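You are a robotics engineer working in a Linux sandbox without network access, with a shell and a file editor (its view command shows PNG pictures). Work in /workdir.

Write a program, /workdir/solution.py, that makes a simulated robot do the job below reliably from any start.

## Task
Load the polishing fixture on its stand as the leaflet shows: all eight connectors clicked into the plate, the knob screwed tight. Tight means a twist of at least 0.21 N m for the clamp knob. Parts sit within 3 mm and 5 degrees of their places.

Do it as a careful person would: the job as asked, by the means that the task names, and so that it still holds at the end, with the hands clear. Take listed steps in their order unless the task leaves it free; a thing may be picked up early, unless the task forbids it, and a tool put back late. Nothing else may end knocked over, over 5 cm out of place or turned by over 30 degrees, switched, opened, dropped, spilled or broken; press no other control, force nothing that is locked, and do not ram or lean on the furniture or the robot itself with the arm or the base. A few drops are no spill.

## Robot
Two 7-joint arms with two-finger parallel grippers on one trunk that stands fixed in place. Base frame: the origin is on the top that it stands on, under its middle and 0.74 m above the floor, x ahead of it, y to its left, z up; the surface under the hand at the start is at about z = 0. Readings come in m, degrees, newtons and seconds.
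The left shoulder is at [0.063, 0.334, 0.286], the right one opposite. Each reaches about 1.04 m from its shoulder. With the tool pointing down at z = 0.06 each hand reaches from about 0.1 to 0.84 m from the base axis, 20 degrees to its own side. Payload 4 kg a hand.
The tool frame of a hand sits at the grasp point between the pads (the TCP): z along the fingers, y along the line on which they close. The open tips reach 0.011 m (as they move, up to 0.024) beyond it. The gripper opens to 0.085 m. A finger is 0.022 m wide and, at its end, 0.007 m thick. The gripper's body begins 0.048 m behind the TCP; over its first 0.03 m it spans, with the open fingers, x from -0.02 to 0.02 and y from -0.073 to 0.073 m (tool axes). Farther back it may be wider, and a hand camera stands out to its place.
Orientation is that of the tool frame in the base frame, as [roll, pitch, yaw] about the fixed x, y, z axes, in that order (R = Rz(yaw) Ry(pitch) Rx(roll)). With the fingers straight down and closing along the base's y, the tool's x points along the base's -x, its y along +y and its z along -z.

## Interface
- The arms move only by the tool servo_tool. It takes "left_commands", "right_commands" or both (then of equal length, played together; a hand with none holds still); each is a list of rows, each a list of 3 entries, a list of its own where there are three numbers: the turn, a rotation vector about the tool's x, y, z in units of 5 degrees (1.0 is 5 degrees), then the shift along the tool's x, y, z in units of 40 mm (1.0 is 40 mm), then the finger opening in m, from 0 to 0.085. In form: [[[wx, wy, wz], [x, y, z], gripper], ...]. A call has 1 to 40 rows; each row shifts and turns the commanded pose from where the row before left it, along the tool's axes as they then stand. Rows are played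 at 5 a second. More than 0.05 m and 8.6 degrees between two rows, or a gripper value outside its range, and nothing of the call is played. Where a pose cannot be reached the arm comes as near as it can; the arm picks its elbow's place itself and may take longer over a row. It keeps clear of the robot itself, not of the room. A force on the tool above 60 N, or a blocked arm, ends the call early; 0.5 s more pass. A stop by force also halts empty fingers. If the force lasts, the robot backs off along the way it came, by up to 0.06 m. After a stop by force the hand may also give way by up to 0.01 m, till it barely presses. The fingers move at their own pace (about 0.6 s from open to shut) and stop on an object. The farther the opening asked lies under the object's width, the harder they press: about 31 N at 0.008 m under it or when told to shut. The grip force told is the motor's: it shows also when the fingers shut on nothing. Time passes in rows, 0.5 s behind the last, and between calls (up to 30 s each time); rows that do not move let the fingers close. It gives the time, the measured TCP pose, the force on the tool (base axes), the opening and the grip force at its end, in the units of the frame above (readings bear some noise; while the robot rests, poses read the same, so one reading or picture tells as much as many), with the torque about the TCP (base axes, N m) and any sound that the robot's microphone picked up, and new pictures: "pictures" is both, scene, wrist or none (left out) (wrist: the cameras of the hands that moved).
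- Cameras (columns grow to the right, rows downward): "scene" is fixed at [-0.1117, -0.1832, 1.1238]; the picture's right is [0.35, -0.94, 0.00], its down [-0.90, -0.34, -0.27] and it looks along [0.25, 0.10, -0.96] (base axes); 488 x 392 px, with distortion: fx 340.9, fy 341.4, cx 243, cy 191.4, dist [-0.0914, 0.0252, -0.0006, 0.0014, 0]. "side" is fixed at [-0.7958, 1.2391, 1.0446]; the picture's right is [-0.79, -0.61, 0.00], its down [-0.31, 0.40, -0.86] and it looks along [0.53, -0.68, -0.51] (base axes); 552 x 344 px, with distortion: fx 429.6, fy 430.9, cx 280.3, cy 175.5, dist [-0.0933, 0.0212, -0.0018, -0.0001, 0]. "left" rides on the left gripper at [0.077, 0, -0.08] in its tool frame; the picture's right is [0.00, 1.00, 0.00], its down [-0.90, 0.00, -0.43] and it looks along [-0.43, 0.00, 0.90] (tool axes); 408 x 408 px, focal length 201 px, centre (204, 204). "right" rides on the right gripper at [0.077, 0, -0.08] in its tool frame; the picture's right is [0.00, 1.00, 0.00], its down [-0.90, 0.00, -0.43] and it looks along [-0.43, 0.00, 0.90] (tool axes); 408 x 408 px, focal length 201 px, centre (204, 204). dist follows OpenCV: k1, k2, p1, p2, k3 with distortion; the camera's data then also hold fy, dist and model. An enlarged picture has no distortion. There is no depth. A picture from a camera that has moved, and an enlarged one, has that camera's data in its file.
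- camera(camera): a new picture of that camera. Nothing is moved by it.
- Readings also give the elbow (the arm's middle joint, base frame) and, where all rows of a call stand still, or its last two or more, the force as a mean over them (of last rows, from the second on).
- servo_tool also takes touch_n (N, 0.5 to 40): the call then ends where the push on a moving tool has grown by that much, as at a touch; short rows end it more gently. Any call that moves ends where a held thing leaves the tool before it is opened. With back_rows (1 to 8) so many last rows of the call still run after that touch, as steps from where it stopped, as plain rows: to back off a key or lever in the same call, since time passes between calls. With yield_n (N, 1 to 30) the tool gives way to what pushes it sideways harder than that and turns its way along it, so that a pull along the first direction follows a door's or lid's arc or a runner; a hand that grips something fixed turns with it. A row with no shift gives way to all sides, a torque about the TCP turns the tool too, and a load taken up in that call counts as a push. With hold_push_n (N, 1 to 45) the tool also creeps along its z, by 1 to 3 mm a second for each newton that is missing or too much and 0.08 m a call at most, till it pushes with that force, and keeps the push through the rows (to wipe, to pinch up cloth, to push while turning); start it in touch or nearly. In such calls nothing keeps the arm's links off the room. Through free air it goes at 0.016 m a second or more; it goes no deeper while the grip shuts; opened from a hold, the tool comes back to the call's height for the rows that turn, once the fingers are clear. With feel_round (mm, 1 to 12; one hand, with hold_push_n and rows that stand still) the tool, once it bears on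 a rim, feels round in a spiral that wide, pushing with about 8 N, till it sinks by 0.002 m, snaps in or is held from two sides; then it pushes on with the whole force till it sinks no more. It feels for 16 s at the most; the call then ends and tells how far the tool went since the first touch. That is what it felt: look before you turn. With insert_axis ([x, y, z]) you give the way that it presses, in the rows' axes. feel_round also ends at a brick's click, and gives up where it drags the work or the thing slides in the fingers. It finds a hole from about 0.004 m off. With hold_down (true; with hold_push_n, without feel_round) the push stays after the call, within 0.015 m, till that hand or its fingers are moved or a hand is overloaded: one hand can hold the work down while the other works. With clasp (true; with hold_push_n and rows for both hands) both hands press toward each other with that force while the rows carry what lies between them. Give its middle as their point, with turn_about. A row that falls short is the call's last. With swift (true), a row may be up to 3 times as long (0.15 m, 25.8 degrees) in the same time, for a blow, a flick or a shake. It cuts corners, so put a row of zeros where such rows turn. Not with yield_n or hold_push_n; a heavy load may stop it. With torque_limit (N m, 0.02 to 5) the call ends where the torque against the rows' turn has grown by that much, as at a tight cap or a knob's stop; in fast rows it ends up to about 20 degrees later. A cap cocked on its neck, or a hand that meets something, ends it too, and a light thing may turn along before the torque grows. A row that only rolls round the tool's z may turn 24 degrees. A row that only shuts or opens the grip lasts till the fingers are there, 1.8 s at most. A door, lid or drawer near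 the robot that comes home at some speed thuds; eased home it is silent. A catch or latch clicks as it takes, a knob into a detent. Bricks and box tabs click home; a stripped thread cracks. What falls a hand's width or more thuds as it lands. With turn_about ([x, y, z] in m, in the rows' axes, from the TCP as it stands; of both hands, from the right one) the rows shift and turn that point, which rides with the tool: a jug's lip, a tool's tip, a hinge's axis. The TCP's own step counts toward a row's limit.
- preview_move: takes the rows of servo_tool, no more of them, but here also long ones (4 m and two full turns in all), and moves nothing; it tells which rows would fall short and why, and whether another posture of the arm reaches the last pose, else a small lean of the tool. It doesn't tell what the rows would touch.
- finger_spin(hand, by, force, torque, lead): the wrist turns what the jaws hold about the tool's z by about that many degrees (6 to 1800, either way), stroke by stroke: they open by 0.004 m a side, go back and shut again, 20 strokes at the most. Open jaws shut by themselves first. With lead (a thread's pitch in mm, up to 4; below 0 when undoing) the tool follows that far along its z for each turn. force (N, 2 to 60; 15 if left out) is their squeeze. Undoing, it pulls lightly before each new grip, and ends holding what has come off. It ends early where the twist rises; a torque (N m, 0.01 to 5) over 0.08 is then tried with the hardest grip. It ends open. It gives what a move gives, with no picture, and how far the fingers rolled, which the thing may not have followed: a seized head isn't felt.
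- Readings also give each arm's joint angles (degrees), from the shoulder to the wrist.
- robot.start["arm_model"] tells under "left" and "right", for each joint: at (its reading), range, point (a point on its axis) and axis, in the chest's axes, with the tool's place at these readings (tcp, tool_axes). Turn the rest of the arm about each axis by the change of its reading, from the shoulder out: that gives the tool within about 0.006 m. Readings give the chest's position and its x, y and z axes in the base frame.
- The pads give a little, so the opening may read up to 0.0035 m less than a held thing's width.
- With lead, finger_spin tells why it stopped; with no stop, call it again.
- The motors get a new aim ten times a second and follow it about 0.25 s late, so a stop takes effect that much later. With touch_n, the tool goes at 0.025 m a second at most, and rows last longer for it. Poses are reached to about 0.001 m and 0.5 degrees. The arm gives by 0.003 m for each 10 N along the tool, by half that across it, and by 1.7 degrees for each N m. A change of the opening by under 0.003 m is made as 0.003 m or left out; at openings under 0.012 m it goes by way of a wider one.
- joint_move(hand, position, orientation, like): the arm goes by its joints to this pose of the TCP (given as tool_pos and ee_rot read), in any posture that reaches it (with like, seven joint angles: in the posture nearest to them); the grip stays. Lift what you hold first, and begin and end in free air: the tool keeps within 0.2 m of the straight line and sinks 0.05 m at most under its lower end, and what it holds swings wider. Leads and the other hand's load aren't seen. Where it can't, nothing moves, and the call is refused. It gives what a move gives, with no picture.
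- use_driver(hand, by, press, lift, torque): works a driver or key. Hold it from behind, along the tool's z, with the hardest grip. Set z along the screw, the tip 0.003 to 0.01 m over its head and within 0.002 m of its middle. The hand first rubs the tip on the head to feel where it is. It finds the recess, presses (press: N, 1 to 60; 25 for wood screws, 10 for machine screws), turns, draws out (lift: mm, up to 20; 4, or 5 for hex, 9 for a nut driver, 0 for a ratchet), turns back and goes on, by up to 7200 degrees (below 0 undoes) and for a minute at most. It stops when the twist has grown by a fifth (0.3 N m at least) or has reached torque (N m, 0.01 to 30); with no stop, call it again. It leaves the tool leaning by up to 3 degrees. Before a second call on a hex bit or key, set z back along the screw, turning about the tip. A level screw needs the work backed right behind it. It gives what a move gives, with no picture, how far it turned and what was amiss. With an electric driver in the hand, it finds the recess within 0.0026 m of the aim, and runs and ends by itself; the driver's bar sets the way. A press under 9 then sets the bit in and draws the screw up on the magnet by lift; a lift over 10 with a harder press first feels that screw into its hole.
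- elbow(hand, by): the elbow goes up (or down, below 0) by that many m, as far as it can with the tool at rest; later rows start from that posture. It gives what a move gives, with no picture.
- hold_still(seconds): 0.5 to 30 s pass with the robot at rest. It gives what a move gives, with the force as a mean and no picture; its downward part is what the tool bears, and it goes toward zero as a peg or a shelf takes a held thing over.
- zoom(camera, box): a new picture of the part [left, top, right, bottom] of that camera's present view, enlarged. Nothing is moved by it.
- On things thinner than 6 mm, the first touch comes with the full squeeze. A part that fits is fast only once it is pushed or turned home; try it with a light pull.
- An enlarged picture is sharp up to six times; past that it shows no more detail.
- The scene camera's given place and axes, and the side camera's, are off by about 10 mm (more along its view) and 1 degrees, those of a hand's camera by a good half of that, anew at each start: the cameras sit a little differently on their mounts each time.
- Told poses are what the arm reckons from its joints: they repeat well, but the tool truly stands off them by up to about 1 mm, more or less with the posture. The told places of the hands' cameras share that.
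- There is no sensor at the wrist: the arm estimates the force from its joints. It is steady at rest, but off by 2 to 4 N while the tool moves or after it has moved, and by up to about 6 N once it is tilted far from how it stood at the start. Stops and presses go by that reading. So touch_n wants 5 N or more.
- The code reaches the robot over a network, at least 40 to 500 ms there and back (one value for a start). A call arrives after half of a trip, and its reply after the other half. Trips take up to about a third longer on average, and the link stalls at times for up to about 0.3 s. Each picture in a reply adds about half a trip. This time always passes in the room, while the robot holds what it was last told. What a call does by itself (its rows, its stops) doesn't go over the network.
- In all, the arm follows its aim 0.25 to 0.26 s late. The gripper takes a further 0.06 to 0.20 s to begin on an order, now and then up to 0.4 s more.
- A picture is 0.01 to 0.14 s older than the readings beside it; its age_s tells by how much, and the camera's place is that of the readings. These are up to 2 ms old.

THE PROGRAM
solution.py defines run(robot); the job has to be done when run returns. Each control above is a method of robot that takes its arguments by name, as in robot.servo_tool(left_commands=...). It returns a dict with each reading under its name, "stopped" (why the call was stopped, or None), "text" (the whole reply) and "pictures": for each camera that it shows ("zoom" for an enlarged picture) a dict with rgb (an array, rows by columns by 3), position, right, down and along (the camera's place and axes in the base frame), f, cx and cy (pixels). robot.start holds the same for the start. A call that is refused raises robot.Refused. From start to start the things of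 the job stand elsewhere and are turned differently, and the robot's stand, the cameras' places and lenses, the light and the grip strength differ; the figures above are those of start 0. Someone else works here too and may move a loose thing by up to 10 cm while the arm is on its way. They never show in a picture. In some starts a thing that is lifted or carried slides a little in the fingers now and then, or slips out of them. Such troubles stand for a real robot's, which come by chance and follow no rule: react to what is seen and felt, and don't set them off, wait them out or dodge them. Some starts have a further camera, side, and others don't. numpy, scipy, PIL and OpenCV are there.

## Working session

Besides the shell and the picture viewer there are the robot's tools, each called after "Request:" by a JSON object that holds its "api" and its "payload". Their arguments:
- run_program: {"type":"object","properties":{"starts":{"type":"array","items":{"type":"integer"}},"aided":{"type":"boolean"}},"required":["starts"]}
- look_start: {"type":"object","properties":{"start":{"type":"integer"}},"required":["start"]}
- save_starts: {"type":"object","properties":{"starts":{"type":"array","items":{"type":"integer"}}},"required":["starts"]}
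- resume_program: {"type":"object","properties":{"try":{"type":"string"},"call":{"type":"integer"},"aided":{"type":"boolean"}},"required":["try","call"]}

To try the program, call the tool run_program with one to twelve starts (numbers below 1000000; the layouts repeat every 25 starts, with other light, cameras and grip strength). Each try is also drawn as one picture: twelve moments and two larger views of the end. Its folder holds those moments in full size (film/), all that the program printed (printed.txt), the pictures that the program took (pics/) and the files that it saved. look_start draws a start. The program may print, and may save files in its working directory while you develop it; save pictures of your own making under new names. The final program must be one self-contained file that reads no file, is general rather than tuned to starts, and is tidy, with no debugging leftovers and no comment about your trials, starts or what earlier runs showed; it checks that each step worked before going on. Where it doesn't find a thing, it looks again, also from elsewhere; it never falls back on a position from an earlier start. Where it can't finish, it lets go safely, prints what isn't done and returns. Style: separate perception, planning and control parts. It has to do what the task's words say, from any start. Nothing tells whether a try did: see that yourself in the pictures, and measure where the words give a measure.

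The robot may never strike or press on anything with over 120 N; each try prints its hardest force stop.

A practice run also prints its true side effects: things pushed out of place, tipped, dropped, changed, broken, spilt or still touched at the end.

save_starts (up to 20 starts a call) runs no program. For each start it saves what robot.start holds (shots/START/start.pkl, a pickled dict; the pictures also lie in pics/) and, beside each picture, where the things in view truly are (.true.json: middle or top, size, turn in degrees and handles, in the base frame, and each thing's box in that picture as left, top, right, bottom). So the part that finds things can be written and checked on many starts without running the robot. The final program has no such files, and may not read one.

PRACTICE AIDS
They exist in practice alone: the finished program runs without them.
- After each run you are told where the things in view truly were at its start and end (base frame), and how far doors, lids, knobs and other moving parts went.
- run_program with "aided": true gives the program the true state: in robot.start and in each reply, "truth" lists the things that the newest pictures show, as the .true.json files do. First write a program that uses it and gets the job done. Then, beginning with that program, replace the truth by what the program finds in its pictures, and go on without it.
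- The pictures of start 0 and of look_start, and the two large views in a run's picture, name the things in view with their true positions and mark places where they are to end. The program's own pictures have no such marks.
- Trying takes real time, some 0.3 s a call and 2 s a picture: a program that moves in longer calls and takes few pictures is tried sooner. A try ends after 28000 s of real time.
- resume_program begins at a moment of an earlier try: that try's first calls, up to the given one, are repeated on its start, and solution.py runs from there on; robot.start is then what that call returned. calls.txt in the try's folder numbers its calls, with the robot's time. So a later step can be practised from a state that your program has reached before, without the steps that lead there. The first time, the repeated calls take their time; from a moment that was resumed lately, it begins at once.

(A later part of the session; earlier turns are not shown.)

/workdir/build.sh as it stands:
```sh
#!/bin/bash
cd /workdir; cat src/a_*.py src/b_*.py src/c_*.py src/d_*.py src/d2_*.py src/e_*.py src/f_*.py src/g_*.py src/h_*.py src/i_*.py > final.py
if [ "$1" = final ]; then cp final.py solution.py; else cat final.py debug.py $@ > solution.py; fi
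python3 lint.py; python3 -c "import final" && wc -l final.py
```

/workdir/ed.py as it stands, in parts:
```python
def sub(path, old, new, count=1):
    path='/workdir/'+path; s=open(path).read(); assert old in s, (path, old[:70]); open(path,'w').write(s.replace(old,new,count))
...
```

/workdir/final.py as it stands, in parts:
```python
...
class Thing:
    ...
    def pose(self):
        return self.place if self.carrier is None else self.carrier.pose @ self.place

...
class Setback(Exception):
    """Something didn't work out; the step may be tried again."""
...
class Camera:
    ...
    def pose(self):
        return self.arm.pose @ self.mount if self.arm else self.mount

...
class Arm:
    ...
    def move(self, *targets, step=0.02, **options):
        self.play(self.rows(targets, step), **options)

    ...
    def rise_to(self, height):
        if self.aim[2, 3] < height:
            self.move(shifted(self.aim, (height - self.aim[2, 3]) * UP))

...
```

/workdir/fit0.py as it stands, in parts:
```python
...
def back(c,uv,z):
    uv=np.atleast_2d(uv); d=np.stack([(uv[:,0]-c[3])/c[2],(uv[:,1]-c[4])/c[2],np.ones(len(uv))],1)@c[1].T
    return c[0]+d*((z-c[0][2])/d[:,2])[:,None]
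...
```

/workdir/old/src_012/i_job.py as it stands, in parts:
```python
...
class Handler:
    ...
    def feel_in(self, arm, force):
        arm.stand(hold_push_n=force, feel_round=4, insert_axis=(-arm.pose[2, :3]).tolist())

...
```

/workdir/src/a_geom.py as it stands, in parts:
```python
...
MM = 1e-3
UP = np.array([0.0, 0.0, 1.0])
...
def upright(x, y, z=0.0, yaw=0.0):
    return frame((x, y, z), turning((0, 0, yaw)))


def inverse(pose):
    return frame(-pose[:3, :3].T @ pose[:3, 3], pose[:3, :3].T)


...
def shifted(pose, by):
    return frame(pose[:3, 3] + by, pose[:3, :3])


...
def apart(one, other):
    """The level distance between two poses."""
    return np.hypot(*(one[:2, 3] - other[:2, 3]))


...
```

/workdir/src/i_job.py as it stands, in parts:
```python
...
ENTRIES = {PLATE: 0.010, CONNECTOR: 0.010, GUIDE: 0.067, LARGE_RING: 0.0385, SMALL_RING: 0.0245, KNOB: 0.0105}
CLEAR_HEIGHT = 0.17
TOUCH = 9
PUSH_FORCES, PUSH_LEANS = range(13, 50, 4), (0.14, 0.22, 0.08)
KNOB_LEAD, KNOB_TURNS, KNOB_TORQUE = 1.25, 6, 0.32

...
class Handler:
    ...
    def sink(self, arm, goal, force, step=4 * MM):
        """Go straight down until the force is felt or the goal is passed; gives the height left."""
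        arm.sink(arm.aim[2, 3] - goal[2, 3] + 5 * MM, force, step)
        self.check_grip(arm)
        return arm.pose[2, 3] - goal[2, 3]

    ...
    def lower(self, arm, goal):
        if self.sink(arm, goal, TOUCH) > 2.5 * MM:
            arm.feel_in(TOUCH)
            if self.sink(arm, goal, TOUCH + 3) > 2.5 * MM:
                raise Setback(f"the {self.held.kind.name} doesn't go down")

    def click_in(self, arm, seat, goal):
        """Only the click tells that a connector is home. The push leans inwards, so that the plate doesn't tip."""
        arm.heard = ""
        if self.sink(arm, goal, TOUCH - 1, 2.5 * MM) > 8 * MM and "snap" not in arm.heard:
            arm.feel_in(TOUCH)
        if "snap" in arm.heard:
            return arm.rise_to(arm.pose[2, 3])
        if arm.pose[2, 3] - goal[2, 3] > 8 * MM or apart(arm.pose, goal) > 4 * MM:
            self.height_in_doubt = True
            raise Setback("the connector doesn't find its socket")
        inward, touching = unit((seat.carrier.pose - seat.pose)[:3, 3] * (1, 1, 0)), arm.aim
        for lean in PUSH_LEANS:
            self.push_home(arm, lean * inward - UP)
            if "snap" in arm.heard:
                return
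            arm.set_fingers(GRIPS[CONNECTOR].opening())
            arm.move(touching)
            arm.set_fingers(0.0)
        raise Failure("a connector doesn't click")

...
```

```bash
cd /workdir && for s in 63 64 68; do echo == $s; awk '/PICK boot guide/{f=1} f{print} /PICK large/{if(f)exit}' runs/031_start$s/debug.txt | cut -c1-230 | grep -v "joint" | tail -32; done
```

```text
== 63
[250 t377]   fit#91 boot guide [218.74 554.96  -0.28] d[-0.32  2.51 -0.28] y17.9 s1.00/1.00
[252 t380]   servo l  [218.7 555.4  94.7] F[1.  0.6 1.1] g44.4   
[253 t380]   fit#92 boot guide [218.95 555.44   1.  ] d[0.2  0.48 1.  ] y17.8 s0.99/0.94
[254 t384]   servo l {'touch_n': 9} [218.7 555.2  33.7] F[1.8 0.5 1.4] g44.4   
[255 t385]   servo l  [218.5 555.   33.4] F[ 0.4 -0.2  1.1] g28.8   
[256 t387]   servo l  [218.5 556.  178.2] F[ 1.1  0.6 -2.3] g28.8   
[256 t387] PLACE boot guide left y315 t0 c1 [205.12  99.91  58.98] 
[258 t392]   held#93 boot guide d[-0.69  0.06  0.  ] r[ 0.24  0.   -0.07] s0.69/0.66 at [204.74  99.41 144.4 ]
[258 t392]   fit#93 polishing plate [206.2   98.67  30.03] d[ 1.08 -1.24  0.03] y89.7 s0.95/0.10
[260 t393]   servo l  [205.7 100.4 172.8] F[0.3 0.6 0.3] g28.8   
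[261 t393]   held#94 boot guide d[ 0.01 -0.01 -0.  ] r[ 0.02 -0.    0.01] s0.72/0.66 at [205.4   99.89 140.4 ]
[261 t393]   fit#94 polishing plate [206.39  99.03  30.04] d[ 1.27 -0.89  0.04] y90.4 s0.95/0.10
[262 t395]   servo l  [205.7 100.1 165. ] F[ 0.5  0.4 -0.5] g28.8   
[263 t398]   servo l {'touch_n': 9} [206.   99.9 119.3] F[1.5 1.2 2.2] g28.8 TOUCH  
[264 t406]   servo l {'hold_push_n': 9, 'feel_round': 3} [206.7 100.5 118.9] F[-0.1 -1.8  0.8] g28.8 it sank and bears again, or is held from two sides ['the left tool went since the first touch: [0.0008, 0.0009, -0.0002]'] 
[265 t407]   servo l {'touch_n': 12} [206.6 100.5 118.8] F[ 0.4 -0.9  0.7] g28.8 TOUCH  
[266 t408]   servo l  [206.9 101.9 178.1] F[ 1.  -0.8 -1.9] g28.8   
[266 t408] PRINT Setback: the boot guide doesn't go down.
[266 t408] PLACE boot guide left y225 t0 c1 [205.12  99.91  58.98] 
[267 t408]   held#95 boot guide d[-0.44  0.    0.  ] r[-0.19  0.   -0.66] s0.47/0.67 at [206.33 100.96 145.71]
[267 t408]   fit#95 polishing plate [206.13 100.44  30.04] d[1.01 0.53 0.04] y89.5 s0.95/0.10
[269 t410]   servo l  [206.  100.9 172.4] F[ 1.   0.2 -1. ] g28.8   
[270 t410]   held#96 boot guide d[ 0.03 -0.07 -0.  ] r[-0.09  0.   -0.01] s0.47/0.67 at [205.4  100.27 140.  ]
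[270 t410]   fit#96 polishing plate [206.17  99.61  30.03] d[ 1.05 -0.31  0.03] y90.0 s0.95/0.10
[271 t412]   servo l  [206.3 101.2 165.3] F[ 0.9 -0.2  0.1] g28.8   
[272 t415]   servo l {'touch_n': 9} [206.4 100.9 119. ] F[0.5 0.6 1.7] g28.8 TOUCH  
[273 t432]   servo l {'hold_push_n': 9, 'feel_round': 3} [206.   99.8  91.6] F[ 0.5  0.5 -0.3] g28.8 it sank and bears again, or is held from two sides ['the left tool went since the first touch: [-0.0003, -0.0009, -0.0275]'] 
[274 t434]   servo l {'touch_n': 12} [206.2  99.7  91.5] F[ 0.3  1.2 -0.2] g28.8 TOUCH  
[275 t435]   servo l  [206.2  99.7  91.5] F[-0.1  1.  -0.7] g44.4   
[276 t437]   servo l  [205.3  99.7 177.8] F[ 1.7 -0.3 -1. ] g44.4   
[277 t437]   fit#97 boot guide [205.32  98.22  59.67] d[ 0.2  -1.69  1.67] y90.6 s0.90/0.98
[277 t437] PICK large ring weight left y120 t-15 c1 [ -11.81 -237.49   -0.65]
== 64
[277 t450]   fit#85 boot guide [ -91.96 -213.23    0.88] d[-1.42  1.07  0.88] y22.0 s1.00/1.00
[279 t453]   servo l  [ -91.8 -213.6   94.6] F[-1.8 -0.9  1.3] g44.0   
[280 t453]   fit#86 boot guide [ -92.34 -213.65    0.96] d[-0.38 -0.42  0.96] y22.0 s0.98/0.95
[281 t457]   servo l {'touch_n': 9} [ -92.6 -213.5   33. ] F[ 0.1 -0.8  1.6] g44.0   
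[282 t458]   servo l  [ -92.6 -213.4   33.1] F[-0.6 -1.1  1.6] g28.8   
[283 t462]   servo l  [ -92.2 -213.6  175.9] F[ 0.4  0.  -0.8] g28.8   
[283 t462] PLACE boot guide left y90 t0 c0 [ 250.9  -244.3    58.74] 
[288 t471]   held#87 boot guide d[ 0.07 -0.01  0.  ] r[ 0.22 -0.   -0.03] s0.81/0.73 at [ 249.94 -244.05  145.16]
[288 t471]   fit#87 polishing plate [ 251.16 -244.26   30.09] d[0.26 0.04 0.09] y136.1 s1.00/0.10
[290 t473]   servo l  [ 250.5 -244.9  172.2] F[ 0.3  0.  -0.4] g28.8   
[291 t473]   held#88 boot guide d[-0.01  0.   -0.  ] r[-0.11 -0.    0.02] s0.83/0.72 at [ 250.32 -244.69  140.06]
[291 t473]   fit#88 polishing plate [ 250.95 -244.6    30.05] d[ 0.05 -0.3   0.05] y136.2 s1.00/0.09
[292 t475]   servo l  [ 251.6 -244.1  165. ] F[-0.3 -1.4  0.7] g28.8   
[293 t479]   servo l {'touch_n': 9} [ 251.6 -244.9  119.6] F[-0.8 -1.3 -0.3] g28.8 TOUCH  
[294 t492]   servo l {'hold_push_n': 9, 'feel_round': 3} [ 251.5 -245.   119.3] F[-1.1  1.8 -1.3] g28.8 it sank and bears again, or is held from two sides ['the left tool went since the first touch: [-0.0001, -0.0002, -0.0002]'] 
[295 t493]   servo l {'touch_n': 12} [ 251.5 -245.   119.2] F[-0.8  1.2 -0.5] g28.8 TOUCH  
[296 t495]   servo l  [ 251.8 -245.2  177.1] F[-1.1 -0.8 -1.6] g28.8   
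[296 t495] PRINT Setback: the boot guide doesn't go down.
[296 t495] PLACE boot guide left y270 t0 c0 [ 250.9  -244.3    58.74] 
[298 t496]   held#89 boot guide d[ 0.28  0.03 -0.  ] r[-0.11  0.    0.21] s0.39/0.72 at [ 250.02 -244.44  145.66]
[298 t496]   fit#89 polishing plate [ 251.02 -244.46   30.08] d[ 0.12 -0.16  0.08] y135.5 s0.95/0.10
[300 t498]   servo l  [ 251.5 -244.2  171.3] F[ 0.  -0.7  0. ] g28.8   
[301 t498]   held#90 boot guide d[ 0.05 -0.08 -0.  ] r[-0.15  0.   -0.05] s0.42/0.72 at [ 251.45 -244.33  139.16]
[301 t498]   fit#90 polishing plate [ 251.59 -244.68   30.11] d[ 0.69 -0.38  0.11] y135.4 s1.00/0.10
[302 t499]   servo l  [ 251.5 -244.6  164.5] F[ 0.  -1.  -0.2] g28.8   
[303 t503]   servo l {'touch_n': 9} [ 251.2 -244.6  118.2] F[ 0.  -1.   0.5] g28.8 TOUCH  
[304 t513]   servo l {'hold_push_n': 9, 'feel_round': 3} [ 249.7 -243.2   91.7] F[ 2.2 -1.2  0.4] g28.8 it sank and bears again, or is held from two sides ['the left tool went since the first touch: [-0.0014, 0.0016, -0.0009]'] 
[305 t515]   servo l {'touch_n': 12} [ 249.8 -243.2   91.6] F[ 2.2 -0.2  7.3] g28.8   
[306 t517]   servo l  [ 249.9 -243.1   91.5] F[ 1.   0.1 -0.1] g44.4   
[307 t519]   servo l  [ 249.7 -242.2  172.1] F[ 0.3 -0.6 -1.6] g44.4   
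[308 t519]   fit#91 boot guide [ 250.12 -243.13   59.6 ] d[-0.78  1.18  1.6 ] y136.6 s0.87/0.99
[308 t519] PICK large ring weight right y0 t0 c0 [ 421.97 -588.01   -0.01]
== 68
[261 t431]   fit#80 boot guide [413.66 372.43   0.47] d[-0.04 -0.15  0.47] y39.0 s0.93/0.91
[262 t436]   servo l {'touch_n': 9} [413.5 372.5  31.2] F[ 1.3 -1.1  0. ] g44.8   
[263 t437]   servo l  [413.6 372.6  31.6] F[ 1.7 -0.8  0.2] g28.8   
[264 t440]   servo l  [413.4 372.5 176.8] F[ 0.9  0.3 -1.6] g28.8   
[264 t440] PLACE boot guide left y255 t0 c0 [ 254.81 -100.31   58.09] 
[267 t444]   held#81 boot guide d[ 0.47 -0.02 -0.  ] r[-0.03 -0.   -0.01] s0.98/0.75 at [ 253.96 -100.86  145.87]
[267 t444]   fit#81 polishing plate [ 254.35 -100.84   30.37] d[-0.46 -0.52  0.37] y90.2 s0.93/0.21
[269 t447]   servo l  [ 254.4 -100.7  170.5] F[ 0.7  0.1 -0.3] g28.8   
[270 t447]   held#82 boot guide d[ 0.02 -0.02  0.  ] r[-0.04 -0.   -0.01] s0.97/0.75 at [ 254.79 -100.65  139.37]
[270 t447]   fit#82 polishing plate [ 255.06 -100.29   30.3 ] d[0.71 0.54 0.3 ] y90.3 s0.90/0.19
[271 t448]   servo l  [ 255.6 -100.1  163.6] F[ 1.5  0.7 -2. ] g28.8   
[272 t452]   servo l {'touch_n': 9} [ 254.8 -100.2  119.2] F[-0.4  0.5 -1.4] g28.8 TOUCH  
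[273 t470]   servo l {'hold_push_n': 9, 'feel_round': 3} [256.  -99.9 117.5] F[-8.6  3.4  7.5] g28.8  ['the left tool went since the first touch: [0.0009, 0.0006, -0.0003]'] 
[274 t471]   servo l {'touch_n': 12} [255.7 -99.8 117.5] F[-0.9 -0.4 -0.3] g28.8 TOUCH  
[275 t473]   servo l  [255.5 -99.8 175.8] F[ 1.  -1.1 -1.2] g28.8   
[275 t473] PRINT Setback: the boot guide doesn't go down.
[275 t473] PLACE boot guide left y180 t0 c0 [ 255.06 -100.29   58.3 ] 
[276 t473]   held#83 boot guide d[-0.68 -0.16 -0.26] r[ 0.74 -2.87 -0.05] s1.00/0.75 at [255.28 -99.19 144.94]
[276 t473]   fit#83 polishing plate [255.57 -99.51  30.4 ] d[0.51 0.78 0.4 ] y90.1 s0.91/0.20
[276 t473] PRINT Setback: the boot guide has slid in the fingers.
[276 t473] PLACE boot guide left y180 t0 c0 [255.57 -99.51  58.4 ] 
[278 t475]   held#84 boot guide d[0.01 0.05 0.  ] r[-0.01 -0.    0.01] s0.98/0.75 at [255.08 -99.44 144.55]
[278 t475]   fit#84 polishing plate [255.56 -99.29  30.06] d[-0.01  0.22  0.06] y90.0 s1.00/0.14
[280 t477]   servo l  [254.5 -98.5 170.3] F[ 1.4 -1.2 -1.4] g28.8   
[281 t477]   held#85 boot guide d[-0.01 -0.01 -0.  ] r[-0.01  0.   -0.01] s0.99/0.75 at [255.67 -98.93 139.45]
[281 t477]   fit#85 polishing plate [255.69 -99.37  30.08] d[ 0.14 -0.08  0.08] y90.0 s1.00/0.12
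[282 t479]   servo l  [254.2 -98.4 162.9] F[ 1.3  0.9 -1.6] g28.8   
[283 t484]   servo l {'touch_n': 9} [254.9 -99.6  90. ] F[ 0.6 -0.2 -0.5] g28.8 TOUCH  
[284 t485]   servo l  [254.1 -99.5  90. ] F[ 0.4 -0.3 -0.8] g44.5   
[285 t487]   servo l  [253.9 -99.8 176.2] F[ 1.1 -1.8 -0.2] g44.5   
[286 t487]   fit#86 boot guide [ 255.6  -100.13   59.46] d[ 0.04 -0.84  1.46] y89.9 s0.90/0.98
[286 t487] PICK large ring weight right y15 t0 c1 [ 289.56 -468.6    -0.49]
```

```bash
cd /workdir && cp -r src old/src_031 && cat ed.py && cat > t.py <<'EOF'
from ed import *
sub("src/i_job.py", '''        if self.sink(arm, goal, TOUCH) > 2.5 * MM:
            arm.feel_in(TOUCH)
            if self.sink(arm, goal, TOUCH + 3) > 2.5 * MM:
                raise Setback(f"the {self.held.kind.name} doesn't go down")
''', '''        """A part that stalls on its way down is tried turned a little to either side, and then felt in."""
        part, left = self.held, self.sink(arm, goal, TOUCH)
        for twist in TWISTS:
            if left > SEATED and part.kind.period:
                turned = goal @ part.place @ upright(0, 0, 0, twist) @ inverse(part.place)
                arm.rise_to(arm.pose[2, 3] + 3 * MM)
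                arm.move(shifted(turned, (left + 3 * MM) * UP))
                left = self.sink(arm, goal, TOUCH)
        if left > SEATED:
            arm.feel_in(TOUCH)
            if self.sink(arm, goal, TOUCH + 3) > SEATED:
                raise Setback(f"the {part.kind.name} doesn't go down")
''')
sub("src/i_job.py", '''        if self.sink(arm, goal, TOUCH - 1, 2.5 * MM) > 8 * MM and "snap" not in arm.heard:
            arm.feel_in(TOUCH)
        if "snap" in arm.heard:
            return arm.rise_to(arm.pose[2, 3])
        if arm.pose[2, 3] - goal[2, 3] > 8 * MM or apart(arm.pose, goal) > 4 * MM:
            self.height_in_doubt = True
            raise Setback("the connector doesn't find its socket")
''', '''        if self.sink(arm, goal, TOUCH - 1, 2.5 * MM) > ON_RIM and "snap" not in arm.heard:
            self.find_socket(arm, goal)
        if "snap" in arm.heard:
            return arm.rise_to(arm.pose[2, 3])
''')
sub("src/i_job.py", '''    def click_in(self, arm, seat, goal):
''', '''    def find_socket(self, arm, goal):
        """Feeling round carries the tool on past the socket and cocks the connector, so it comes halfway back."""
        arm.feel_in(TOUCH)
        arm.move(shifted(arm.aim, (goal - arm.aim)[:3, 3] * (0.5, 0.5, 0)))
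        if arm.pose[2, 3] - goal[2, 3] > ON_RIM and "snap" not in arm.heard:
            self.height_in_doubt = True
            raise Setback("the connector doesn't find its socket")

    def click_in(self, arm, seat, goal):
''')
sub("src/i_job.py", '''CLEAR_HEIGHT = 0.17
TOUCH = 9
''', '''CLEAR_HEIGHT, SEATED, ON_RIM = 0.17, 2.5 * MM, 8 * MM
TOUCH, TWISTS = 9, (2, -2, 4, -4, 0)
''')
sub("src/i_job.py", "1.25, 6, 0.32", "1.25, 6, 0.38")
EOF
python3 t.py && ./build.sh | tail -3; grep -n "def apart" -A4 src/a_geom.py; cat runs/031_start57/calls.txt | sed -n 104,114p | cut -c1-200
```

```text
def sub(path, old, new, count=1):
    path='/workdir/'+path; s=open(path).read(); assert old in s, (path, old[:70]); open(path,'w').write(s.replace(old,new,count))
def between(path, start, end, new):
    path='/workdir/'+path; s=open(path).read(); i=s.index(start); j=s.index(end,i) if end else len(s); open(path,'w').write(s[:i]+new+s[j:])
unused attrs []
long lines []
2256 final.py
90:def apart(one, other):
91-    """The level distance between two poses."""
92-    return np.hypot(*(one[:2, 3] - other[:2, 3]))
93-
94-
104 126.1 s zoom
105 126.2 s preview_move
106 128.0 s servo_tool
107 128.1 s zoom
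108 129.1 s servo_tool
109 130.8 s servo_tool
110 142.2 s servo_tool
111 144.1 s servo_tool
112 144.1 s zoom
113 145.4 s joint_move
114 145.5 s zoom
```

```bash
cd /workdir && cat > t.py <<'EOF'
from ed import *
sub("src/i_job.py", '''        arm.move(shifted(arm.aim, (goal - arm.aim)[:3, 3] * (0.5, 0.5, 0)))
        if arm.pose[2, 3] - goal[2, 3] > ON_RIM and "snap" not in arm.heard:
            self.height_in_doubt = True
            raise Setback("the connector doesn't find its socket")
''', '''        if "snap" in arm.heard:
            return
        if arm.pose[2, 3] - goal[2, 3] > ON_RIM:
            self.height_in_doubt = True
            raise Setback("the connector doesn't find its socket")
        arm.move(shifted(arm.aim, (goal - arm.aim)[:3, 3] * (0.5, 0.5, 0)))
''')
EOF
python3 t.py && ./build.sh | tail -3; cat src/g_plan.py
```

```text
unused attrs []
long lines []
2258 final.py


PATH_MARGIN = 15 * MM
MOST_LEAN, BENT = 35, 10
DICE = np.random.default_rng(0)


def line_points(start, end, step=2.5):
    return np.linspace(start, end, int(np.abs(end - start).max() / step) + 2)


def wrist_bend(joints):
    """How far the wrist is bent, up to what is enough: with a straight wrist, the robot finds no way to a stop."""
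    return min(abs(joints[5]), BENT)


class PathSearch:
    """Joint paths with room to spare, by two trees that grow towards each other."""

    def __init__(self, space, gap, load, start, end):
        self.space, self.gap, self.load = space, gap, load
        self.ends = np.array([start, end])
        self.spare = space.room(self.ends, gap, load) - MM

    def free(self, joints):
        """Near its ends, a path may have as little room as they have.

        The wrist stays bent while it carries a part, and a heavy part mustn't be tipped far.
        """
        distances = np.abs(joints[:, None] - self.ends).max(axis=2)
        margin = np.minimum(PATH_MARGIN, np.min(self.spare + distances * 0.4 * MM, axis=1))
        free = self.space.room(joints, self.gap, self.load) >= margin
        if self.load:
            free &= joints[:, 5] * np.sign(self.ends[0, 5]) > BENT / 2
        if self.load and self.load[0] is not CONNECTOR:
            poses = self.space.kinematics.forward(np.vstack([self.ends, joints]))[0] @ self.load[1]
            leans = np.array([lean_of(pose) for pose in poses])
            free &= leans[2:] < leans[:2].max() + MOST_LEAN
        return free

    def clear(self, start, end):
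        points = line_points(start, end)
        return self.free(points[::5]).all() and self.free(points).all()

    def grow(self, tree, aim, most):
        """Grow the tree from its nearest node towards the aim; tells whether it got there."""
        path = min(tree, key=lambda path: np.linalg.norm(path[-1] - aim))
        points = line_points(path[-1], aim)
        reached = np.append(self.free(points[:most]), False).argmin()
        if reached > 2 or reached == len(points):
            tree.append(path + [points[reached - 1]])
        return reached == len(points)

    def shortened(self, path):
        for _ in range(3):
            thirds = [np.linspace(start, end, 3, endpoint=False) for start, end in zip(path, path[1:])]
            points = np.vstack([*thirds, path[-1]])[::-1]
            path, index = [points[0]], 0
            while index < len(points) - 1:
                stops = [k for k in range(index + 2, len(points))
                         if wrist_bend(points[k]) == BENT or k == len(points) - 1]
                index = next((k for k in reversed(stops) if self.clear(points[index], points[k])), index + 1)
                path.append(points[index])
        return path[::-1]

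    def find(self, rounds=400):
        start, end = self.ends
        if self.clear(start, end):
            return [start, end]
        trees = [[[start]], [[end]]]
        low, high = self.space.kinematics.limits.T + [[4], [-4]]
        for count in range(rounds):
            one, other = trees[count % 2], trees[1 - count % 2]
            aim = start + DICE.random() * (end - start) + DICE.normal(0, min(15 + count / 2, 70), 7)
            self.grow(one, np.clip(aim, low, high), 16)
            if self.grow(other, one[-1][-1], None):
                return self.shortened(trees[0][-1] + trees[1][-1][-2::-1])
        return None


def in_legs(kinematics, path):
    """The path's stops, with more of them where the tool would stray far from the straight line."""
    stops = []
    for start, end in zip(path, path[1:]):
        track = kinematics.forward(np.linspace(start, end, 13))[0][:, :3, 3]
        strays = np.linalg.norm(track - np.linspace(track[0], track[-1], 13), axis=1).max() > 0.16
        sinks = track[:, 2].min() < track[[0, -1], 2].min() - 0.035
        middle = max((start + share * (end - start) for share in (0.5, 0.35, 0.65)), key=wrist_bend)
        stops += in_legs(kinematics, [start, middle, end]) if strays or sinks else [end]
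    return stops


@dataclass(frozen=True)
class Grasp:
    """The tool's pose in the frame of a part, and the yaw and tilt by which it goes."""
    yaw: int
    tilt: int
    pose: np.ndarray


@dataclass(frozen=True)
class Grip:
    """How a kind is held, in mm: its widths along y and x, the height of the fingertips over its bottom,
    and how much wider than it the fingers open."""
    widths: tuple
    tips: float
    spare: float

    @property
    def yaws(self):
        return range(0, 360, 15 if len(self.widths) == 1 else 90)

    def width(self, yaw):
        return self.widths[yaw // 90 % len(self.widths)] * MM

    def opening(self):
        return (max(self.widths) + self.spare) * MM

    def grasp(self, yaw, tilt):
        """Tilted fingers take the part near their lower corner."""
        turn = pointing_down(yaw, tilt)
        on_tips = -6 * MM * np.sign(tilt), 0, finger_reach(self.width(yaw))
        return Grasp(yaw, tilt, frame((self.tips + 2.5 * abs(turn[2, 0])) * MM * UP - turn @ on_tips, turn))

    def grasps(self):
        return [self.grasp(yaw, tilt) for yaw in self.yaws for tilt in TILT_COSTS]


GRIPS = {PLATE: Grip((12,), 41, 24), CONNECTOR: Grip((8, 9), 16, 8), GUIDE: Grip((30,), 8, 14),
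         LARGE_RING: Grip((56,), 4, 14), SMALL_RING: Grip((42,), 3.5, 14), KNOB: Grip((32,), 3.5, 14)}
TILT_COSTS = {0: 0, 15: 6, -15: 8, 30: 14, -30: 18, 45: 28}
HOVER = 0.145
ARM_CHANGE_COST = 7
LYING, FALLEN_LEAN = frame((27 * MM, 0, 4 * MM), turning((0, -90, 0))), 20


def is_fallen(part):
    return part.kind is CONNECTOR and part.carrier is None and lean_of(part.pose) > FALLEN_LEAN


def lying_on(spots):
    """Seats in which a connector lies on these spots, pointing either way."""
    return [Thing(CONNECTOR, spot.pose @ upright(0, 0, 0, yaw) @ LYING) for spot in spots for yaw in (0, 180)]


def fallen_grasp(yaw, tilt, along):
    """A grasp on a lying connector: the fingers end level with its axis, and begin this many mm from its foot."""
    turn = pointing_down(180 * (tilt > 0), tilt)
    tips = np.array([1 + 11 * abs(turn[0, 0]), 0, along + 11 * abs(turn[2, 0])]) * MM
    return Grasp(0, tilt, upright(0, 0, 0, yaw) @ frame(tips - turn[:, 2] * finger_reach(8 * MM), turn))


RIGHTING_WAYS = [(-35, 3), (52, 3), (62, 3)]
SHIFTING_WAYS = [(-55, 3), (-75, 3), (-90, 3), (90, 3), (-120, 3), (120, 3), (-105, 12), (75, 12),
                 (-70, 22), (-95, 22), (100, 22), (-125, 22), (-85, -10), (95, -10)]
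FALLEN_GRASPS = [fallen_grasp(yaw, *way) for yaw in range(0, 360, 90) for way in RIGHTING_WAYS + SHIFTING_WAYS]


def can_seat(kind, grasp):
    """The knob is spun about the tool's axis, so it has to be held straight."""
    return kind is not KNOB or grasp.tilt == 0


def is_seatable(held):
    """Whether a part that may have slid is still held well enough to be pushed or screwed home."""
    if held.kind is CONNECTOR:
        tips = apply(inverse(held.place), [(side * 6 * MM, 0, finger_reach(8 * MM)) for side in (-1, 1)])
        return 12 * MM < tips[:, 2].min() < 23.5 * MM and np.hypot(*tips[:, :2].mean(axis=0)) < 8 * MM
    return held.kind is not KNOB or (lean_of(held.place) > 177 and np.hypot(*held.place[:2, 3]) < 2 * MM)


def rise_over(pose):
    """How far a part is lifted from this pose before it travels."""
    return max(HOVER - pose[2, 3], 0.06)


@dataclass
class Stance:
    """A way to come down on a part or a seat: the grasp, the joint angles above it and the cost."""
    target: Thing
    grasp: Grasp
    joints: np.ndarray
    cost: float


@dataclass
class Transfer:
    arm: object
    pick: Stance
    place: Stance
    cost: float


def stances(space, targets, grasps, shunned):
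    """The few cheapest stances for each target, grasp and side to which the wrist bends, but for the shunned ones."""
    keys = [(target, grasp) for target in targets for grasp in grasps if target.pose[2] @ grasp.pose[:, 2] < -0.4]
    if not keys:
        return []
    tools = np.array([target.pose @ grasp.pose for target, grasp in keys])
    backs = np.outer([rise_over(target.pose) for target, _ in keys], UP)
    costs, joints = space.approaches(tools, backs, GRIPS[targets[0].kind].opening())
    for posture in shunned:
        costs[np.abs(joints - posture).max(axis=2) < 20] = np.inf
    costs, joints = costs.reshape(len(keys), 2, -1), joints.reshape(len(keys), 2, -1, 7)
    ranks = np.argsort(np.argsort(costs))
    return [Stance(*keys[at[0]], joints[at], costs[at]) for at in zip(*np.nonzero((ranks < 4) & np.isfinite(costs)))]


def pair_up(arm, picks, places, extra):
    """The cheapest transfer for each pair of part and seat that one grasp can join, with the wrist bent to one side."""
    def table(group):
        rows = [(id(one.target), one.grasp.yaw, one.grasp.tilt, one.joints, one.cost) for one in group]
        return [np.array(column) for column in zip(*rows)]

    if not picks or not places:
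        return []
    parts, yaws, tilts, above, costs = table(picks)
    seats, seat_yaws, seat_tilts, above_seat, seat_costs = table(places)
    costs = costs + travel_time(arm.joints, above) + [TILT_COSTS.get(tilt, 0) + extra for tilt in tilts]
    period = picks[0].target.kind.period or 1
    same_grasp = (tilts[:, None] == seat_tilts) & ((yaws[:, None] - seat_yaws) % period == 0)
    rows, columns = np.nonzero(same_grasp & (np.outer(above[:, 5], above_seat[:, 5]) > 0))
    totals = costs[rows] + seat_costs[columns] + travel_time(above[rows], above_seat[columns])
    order = np.argsort(totals)
    firsts = np.unique(np.column_stack([parts[rows], seats[columns]])[order], axis=0, return_index=True)[1]
    return [Transfer(arm, picks[rows[k]], places[columns[k]], totals[k]) for k in order[firsts]]


def cheapest(transfers, part=None, seat=None):
    fitting = [one for one in transfers if part in (None, one.pick.target) and seat in (None, one.place.target)]
    return min(fitting, key=lambda transfer: transfer.cost, default=None)


REST = np.array([-55, -10, 0, 95, 0, 70, 0.0])
REGRASP_COST = 60


class Planner:
    """Chooses hands, grasps and paths. Of an arm it reads the kinematics, joints, gap and shunned postures."""

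    def __init__(self, world, arms):
        self.world, self.arms = world, arms

    def other(self, arm):
        return next(other for other in self.arms if other is not arm)

    def obstacles(self, without=(), seats=()):
        things = [thing for thing in [*self.world.things, *seats]
                  if thing not in without and thing.carrier not in self.arms]
        walls = [] if self.world.partition is None else [moved_balls(self.world.partition, PARTITION)]
        return np.vstack([MAST, *walls, *[moved_balls(thing.pose, BODIES[thing.kind]) for thing in things]])

    def space(self, arm, without=(), seats=(), other_joints=REST, floor=0.0):
        other = arm_balls(self.other(arm).kinematics, other_joints, self.other(arm).gap)
        return Space(arm.kinematics, np.vstack([self.obstacles(without, seats), other]), floor)

    def picks(self, arm, parts, grasps):
        return [stance for part in parts for stance in stances(self.space(arm, [part]), [part], grasps, arm.shunned)]

    def places(self, arm, seats, grasps, part):
        """Each seat in the fixture is taken to be the last of them that is filled."""
        if not any(seat.carrier for seat in seats):
            return stances(self.space(arm, [part]), seats, grasps, arm.shunned)
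        return [stance for seat in seats
                for stance in stances(self.space(arm, [seat, part], seats), [seat], grasps, arm.shunned)]

    def transfers(self, parts, seats, grasps, busy):
        found = []
        for arm in self.arms:
            picks, places = self.picks(arm, parts, grasps), self.places(arm, seats, grasps, parts[0])
            found += pair_up(arm, picks, places, ARM_CHANGE_COST * (arm is not busy))
        return found

    def free_spots(self, kind, near, count=8):
        """Seats on the bare mat, near a pose and well away from everything."""
        obstacles = np.vstack([self.obstacles(), *[column_balls(arm.kinematics) for arm in self.arms]])
        obstacles = obstacles[obstacles[:, 2] < 0.3]
        steps = np.arange(-0.36, 0.37, 0.02)
        spots = near[:2, 3] + np.array(list(itertools.product(steps, steps)))
        mat = self.world.mat.astype(np.float32)
        room = np.array([min(np.min(np.linalg.norm(obstacles[:, :2] - spot, axis=1) - obstacles[:, 3]),
                             cv2.pointPolygonTest(mat, tuple(spot), True) - 0.04) for spot in spots]) - kind.radius
        merit = np.where(room > 0.03, np.minimum(room, 0.06) - 0.15 * np.hypot(*(spots - near[:2, 3]).T), -np.inf)
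        seats, yaws = [], [0] if kind.is_round else range(0, 180, 45)
        for _ in range(count):
            if np.isfinite(merit.max()):
                spot = spots[merit.argmax()]
                seats += [Thing(kind, upright(*spot, 0, yaw_of(near) + yaw)) for yaw in yaws]
                merit[np.hypot(*(spots - spot).T) < 0.07] = -np.inf
        return seats

    def by_way_of(self, spots, part, seats, grasps, busy):
        """The first half of a transfer that changes its grasp or its hand at one of the free spots."""
        there, onward = [], []
        seating = [grasp for grasp in grasps if can_seat(part.kind, grasp)]
        for arm in self.arms:
            at_spots = self.places(arm, spots, grasps, part)
            there += pair_up(arm, self.picks(arm, [part], grasps), at_spots, ARM_CHANGE_COST * (arm is not busy))
            onward += pair_up(arm, at_spots, self.places(arm, seats, seating, part), 0)
        halves = [(cheapest(there, seat=spot), cheapest(onward, part=spot)) for spot in spots]
        return cheapest([replace(one, cost=one.cost + other.cost) for one, other in halves if one and other])

    def righting(self, part, busy):
        """The transfer that stands a fallen connector on a free spot, or else lays it down where that can be done."""
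        standing = self.free_spots(CONNECTOR, upright(*part.pose[:2, 3]))
        at_once = cheapest(self.transfers([part], standing, FALLEN_GRASPS, busy))
        return at_once or self.by_way_of(lying_on(standing), part, standing, FALLEN_GRASPS, busy)

    def matching(self, parts, seats, busy):
        """Match the parts to the seats, and give the cheapest transfer that brings one of them on."""
        kind = parts[0].kind
        grasps = GRIPS[kind].grasps()
        direct = self.transfers(parts, seats, [grasp for grasp in grasps if can_seat(kind, grasp)], busy)
        best = [[cheapest(direct, part, seat) for seat in seats] for part in parts]
        costs = np.array([[one.cost if one else REGRASP_COST for one in row] for row in best])
        for row, column in sorted(zip(*linear_sum_assignment(costs)), key=lambda pair: costs[pair]):
            part, seat, transfer = parts[row], seats[column], best[row][column]
            transfer = transfer or self.by_way_of(self.free_spots(kind, seat.pose), part, [seat], grasps, busy)
            if transfer:
                return transfer
        return cheapest(direct)

    def next_transfer(self, parts, seats, busy):
        """A fallen connector is stood up first; if it is hemmed in, the others make room for it."""
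        for part in filter(is_fallen, parts):
            if transfer := self.righting(part, busy):
                return transfer
        standing = [part for part in parts if not is_fallen(part)]
        return self.matching(standing, seats, busy) if standing else None

    def onward(self, arm, part, seats):
        """The cheapest stance that sets down a part as it is held now: in one of the seats, or else on a free spot."""
        def at(targets, period):
            grasps = [Grasp(yaw, 0, upright(0, 0, 0, yaw) @ inverse(part.place)) for yaw in range(0, 360, period or 15)]
            return [one for one in self.places(arm, targets, grasps, part) if one.joints[5] * arm.joints[5] > 0]

        found = at(seats, part.kind.period) if is_seatable(part) else []
        if not found:
            spots = self.free_spots(part.kind, upright(*part.pose[:2, 3]))
            found = at(spots, part.kind.period) or at(lying_on(spots) if part.kind is CONNECTOR else [], 90)
        return min(found, key=lambda stance: stance.cost + travel_time(arm.joints, stance.joints), default=None)

    def floor(self):
        """How high the hand travels: over all parts, and over everything while the bench isn't known."""
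        return 0.35 if self.world.partition is None else 0.105

    def viewpoint(self, point, busy):
        """An arm and joint angles from which its camera looks down on the point, or None."""
        turns = [pointing_down(yaw, tilt) for yaw in range(0, 360, 30) for tilt in (0, 20, -15)]
        heights = self.floor() + np.array([0.17, 0.27])
        sights = [(turn, turn @ SIGHT_LINE[:3, 2], height) for turn in turns for height in heights]
        tools = np.array([frame(point - sight * height / -sight[2] - turn @ SIGHT_LINE[:3, 3], turn)
                          for turn, sight, height in sights])
        best = np.inf, None
        for arm in self.arms:
            space = self.space(arm, floor=self.floor() + 0.02)
            costs, joints = space.approaches(tools, np.zeros((len(tools), 3)), arm.gap)
            costs += travel_time(arm.joints, joints) + ARM_CHANGE_COST * (arm is not busy)
            for posture in arm.shunned:
                costs[np.abs(joints - posture).max(axis=2) < 20] = np.inf
            if costs.min() < best[0]:
                best = costs.min(), (arm, joints[np.unravel_index(costs.argmin(), costs.shape)])
        return best[1]

    def path(self, arm, goal):
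        """Stops on the way to the goal's joint angles, or None."""
        load = next(((thing.kind, thing.place) for thing in self.world.on(arm)), None)
        space = self.space(arm, other_joints=self.other(arm).joints, floor=self.floor())
        path = PathSearch(space, arm.gap, load, arm.joints, goal).find()
        return path and in_legs(arm.kinematics, path)
```

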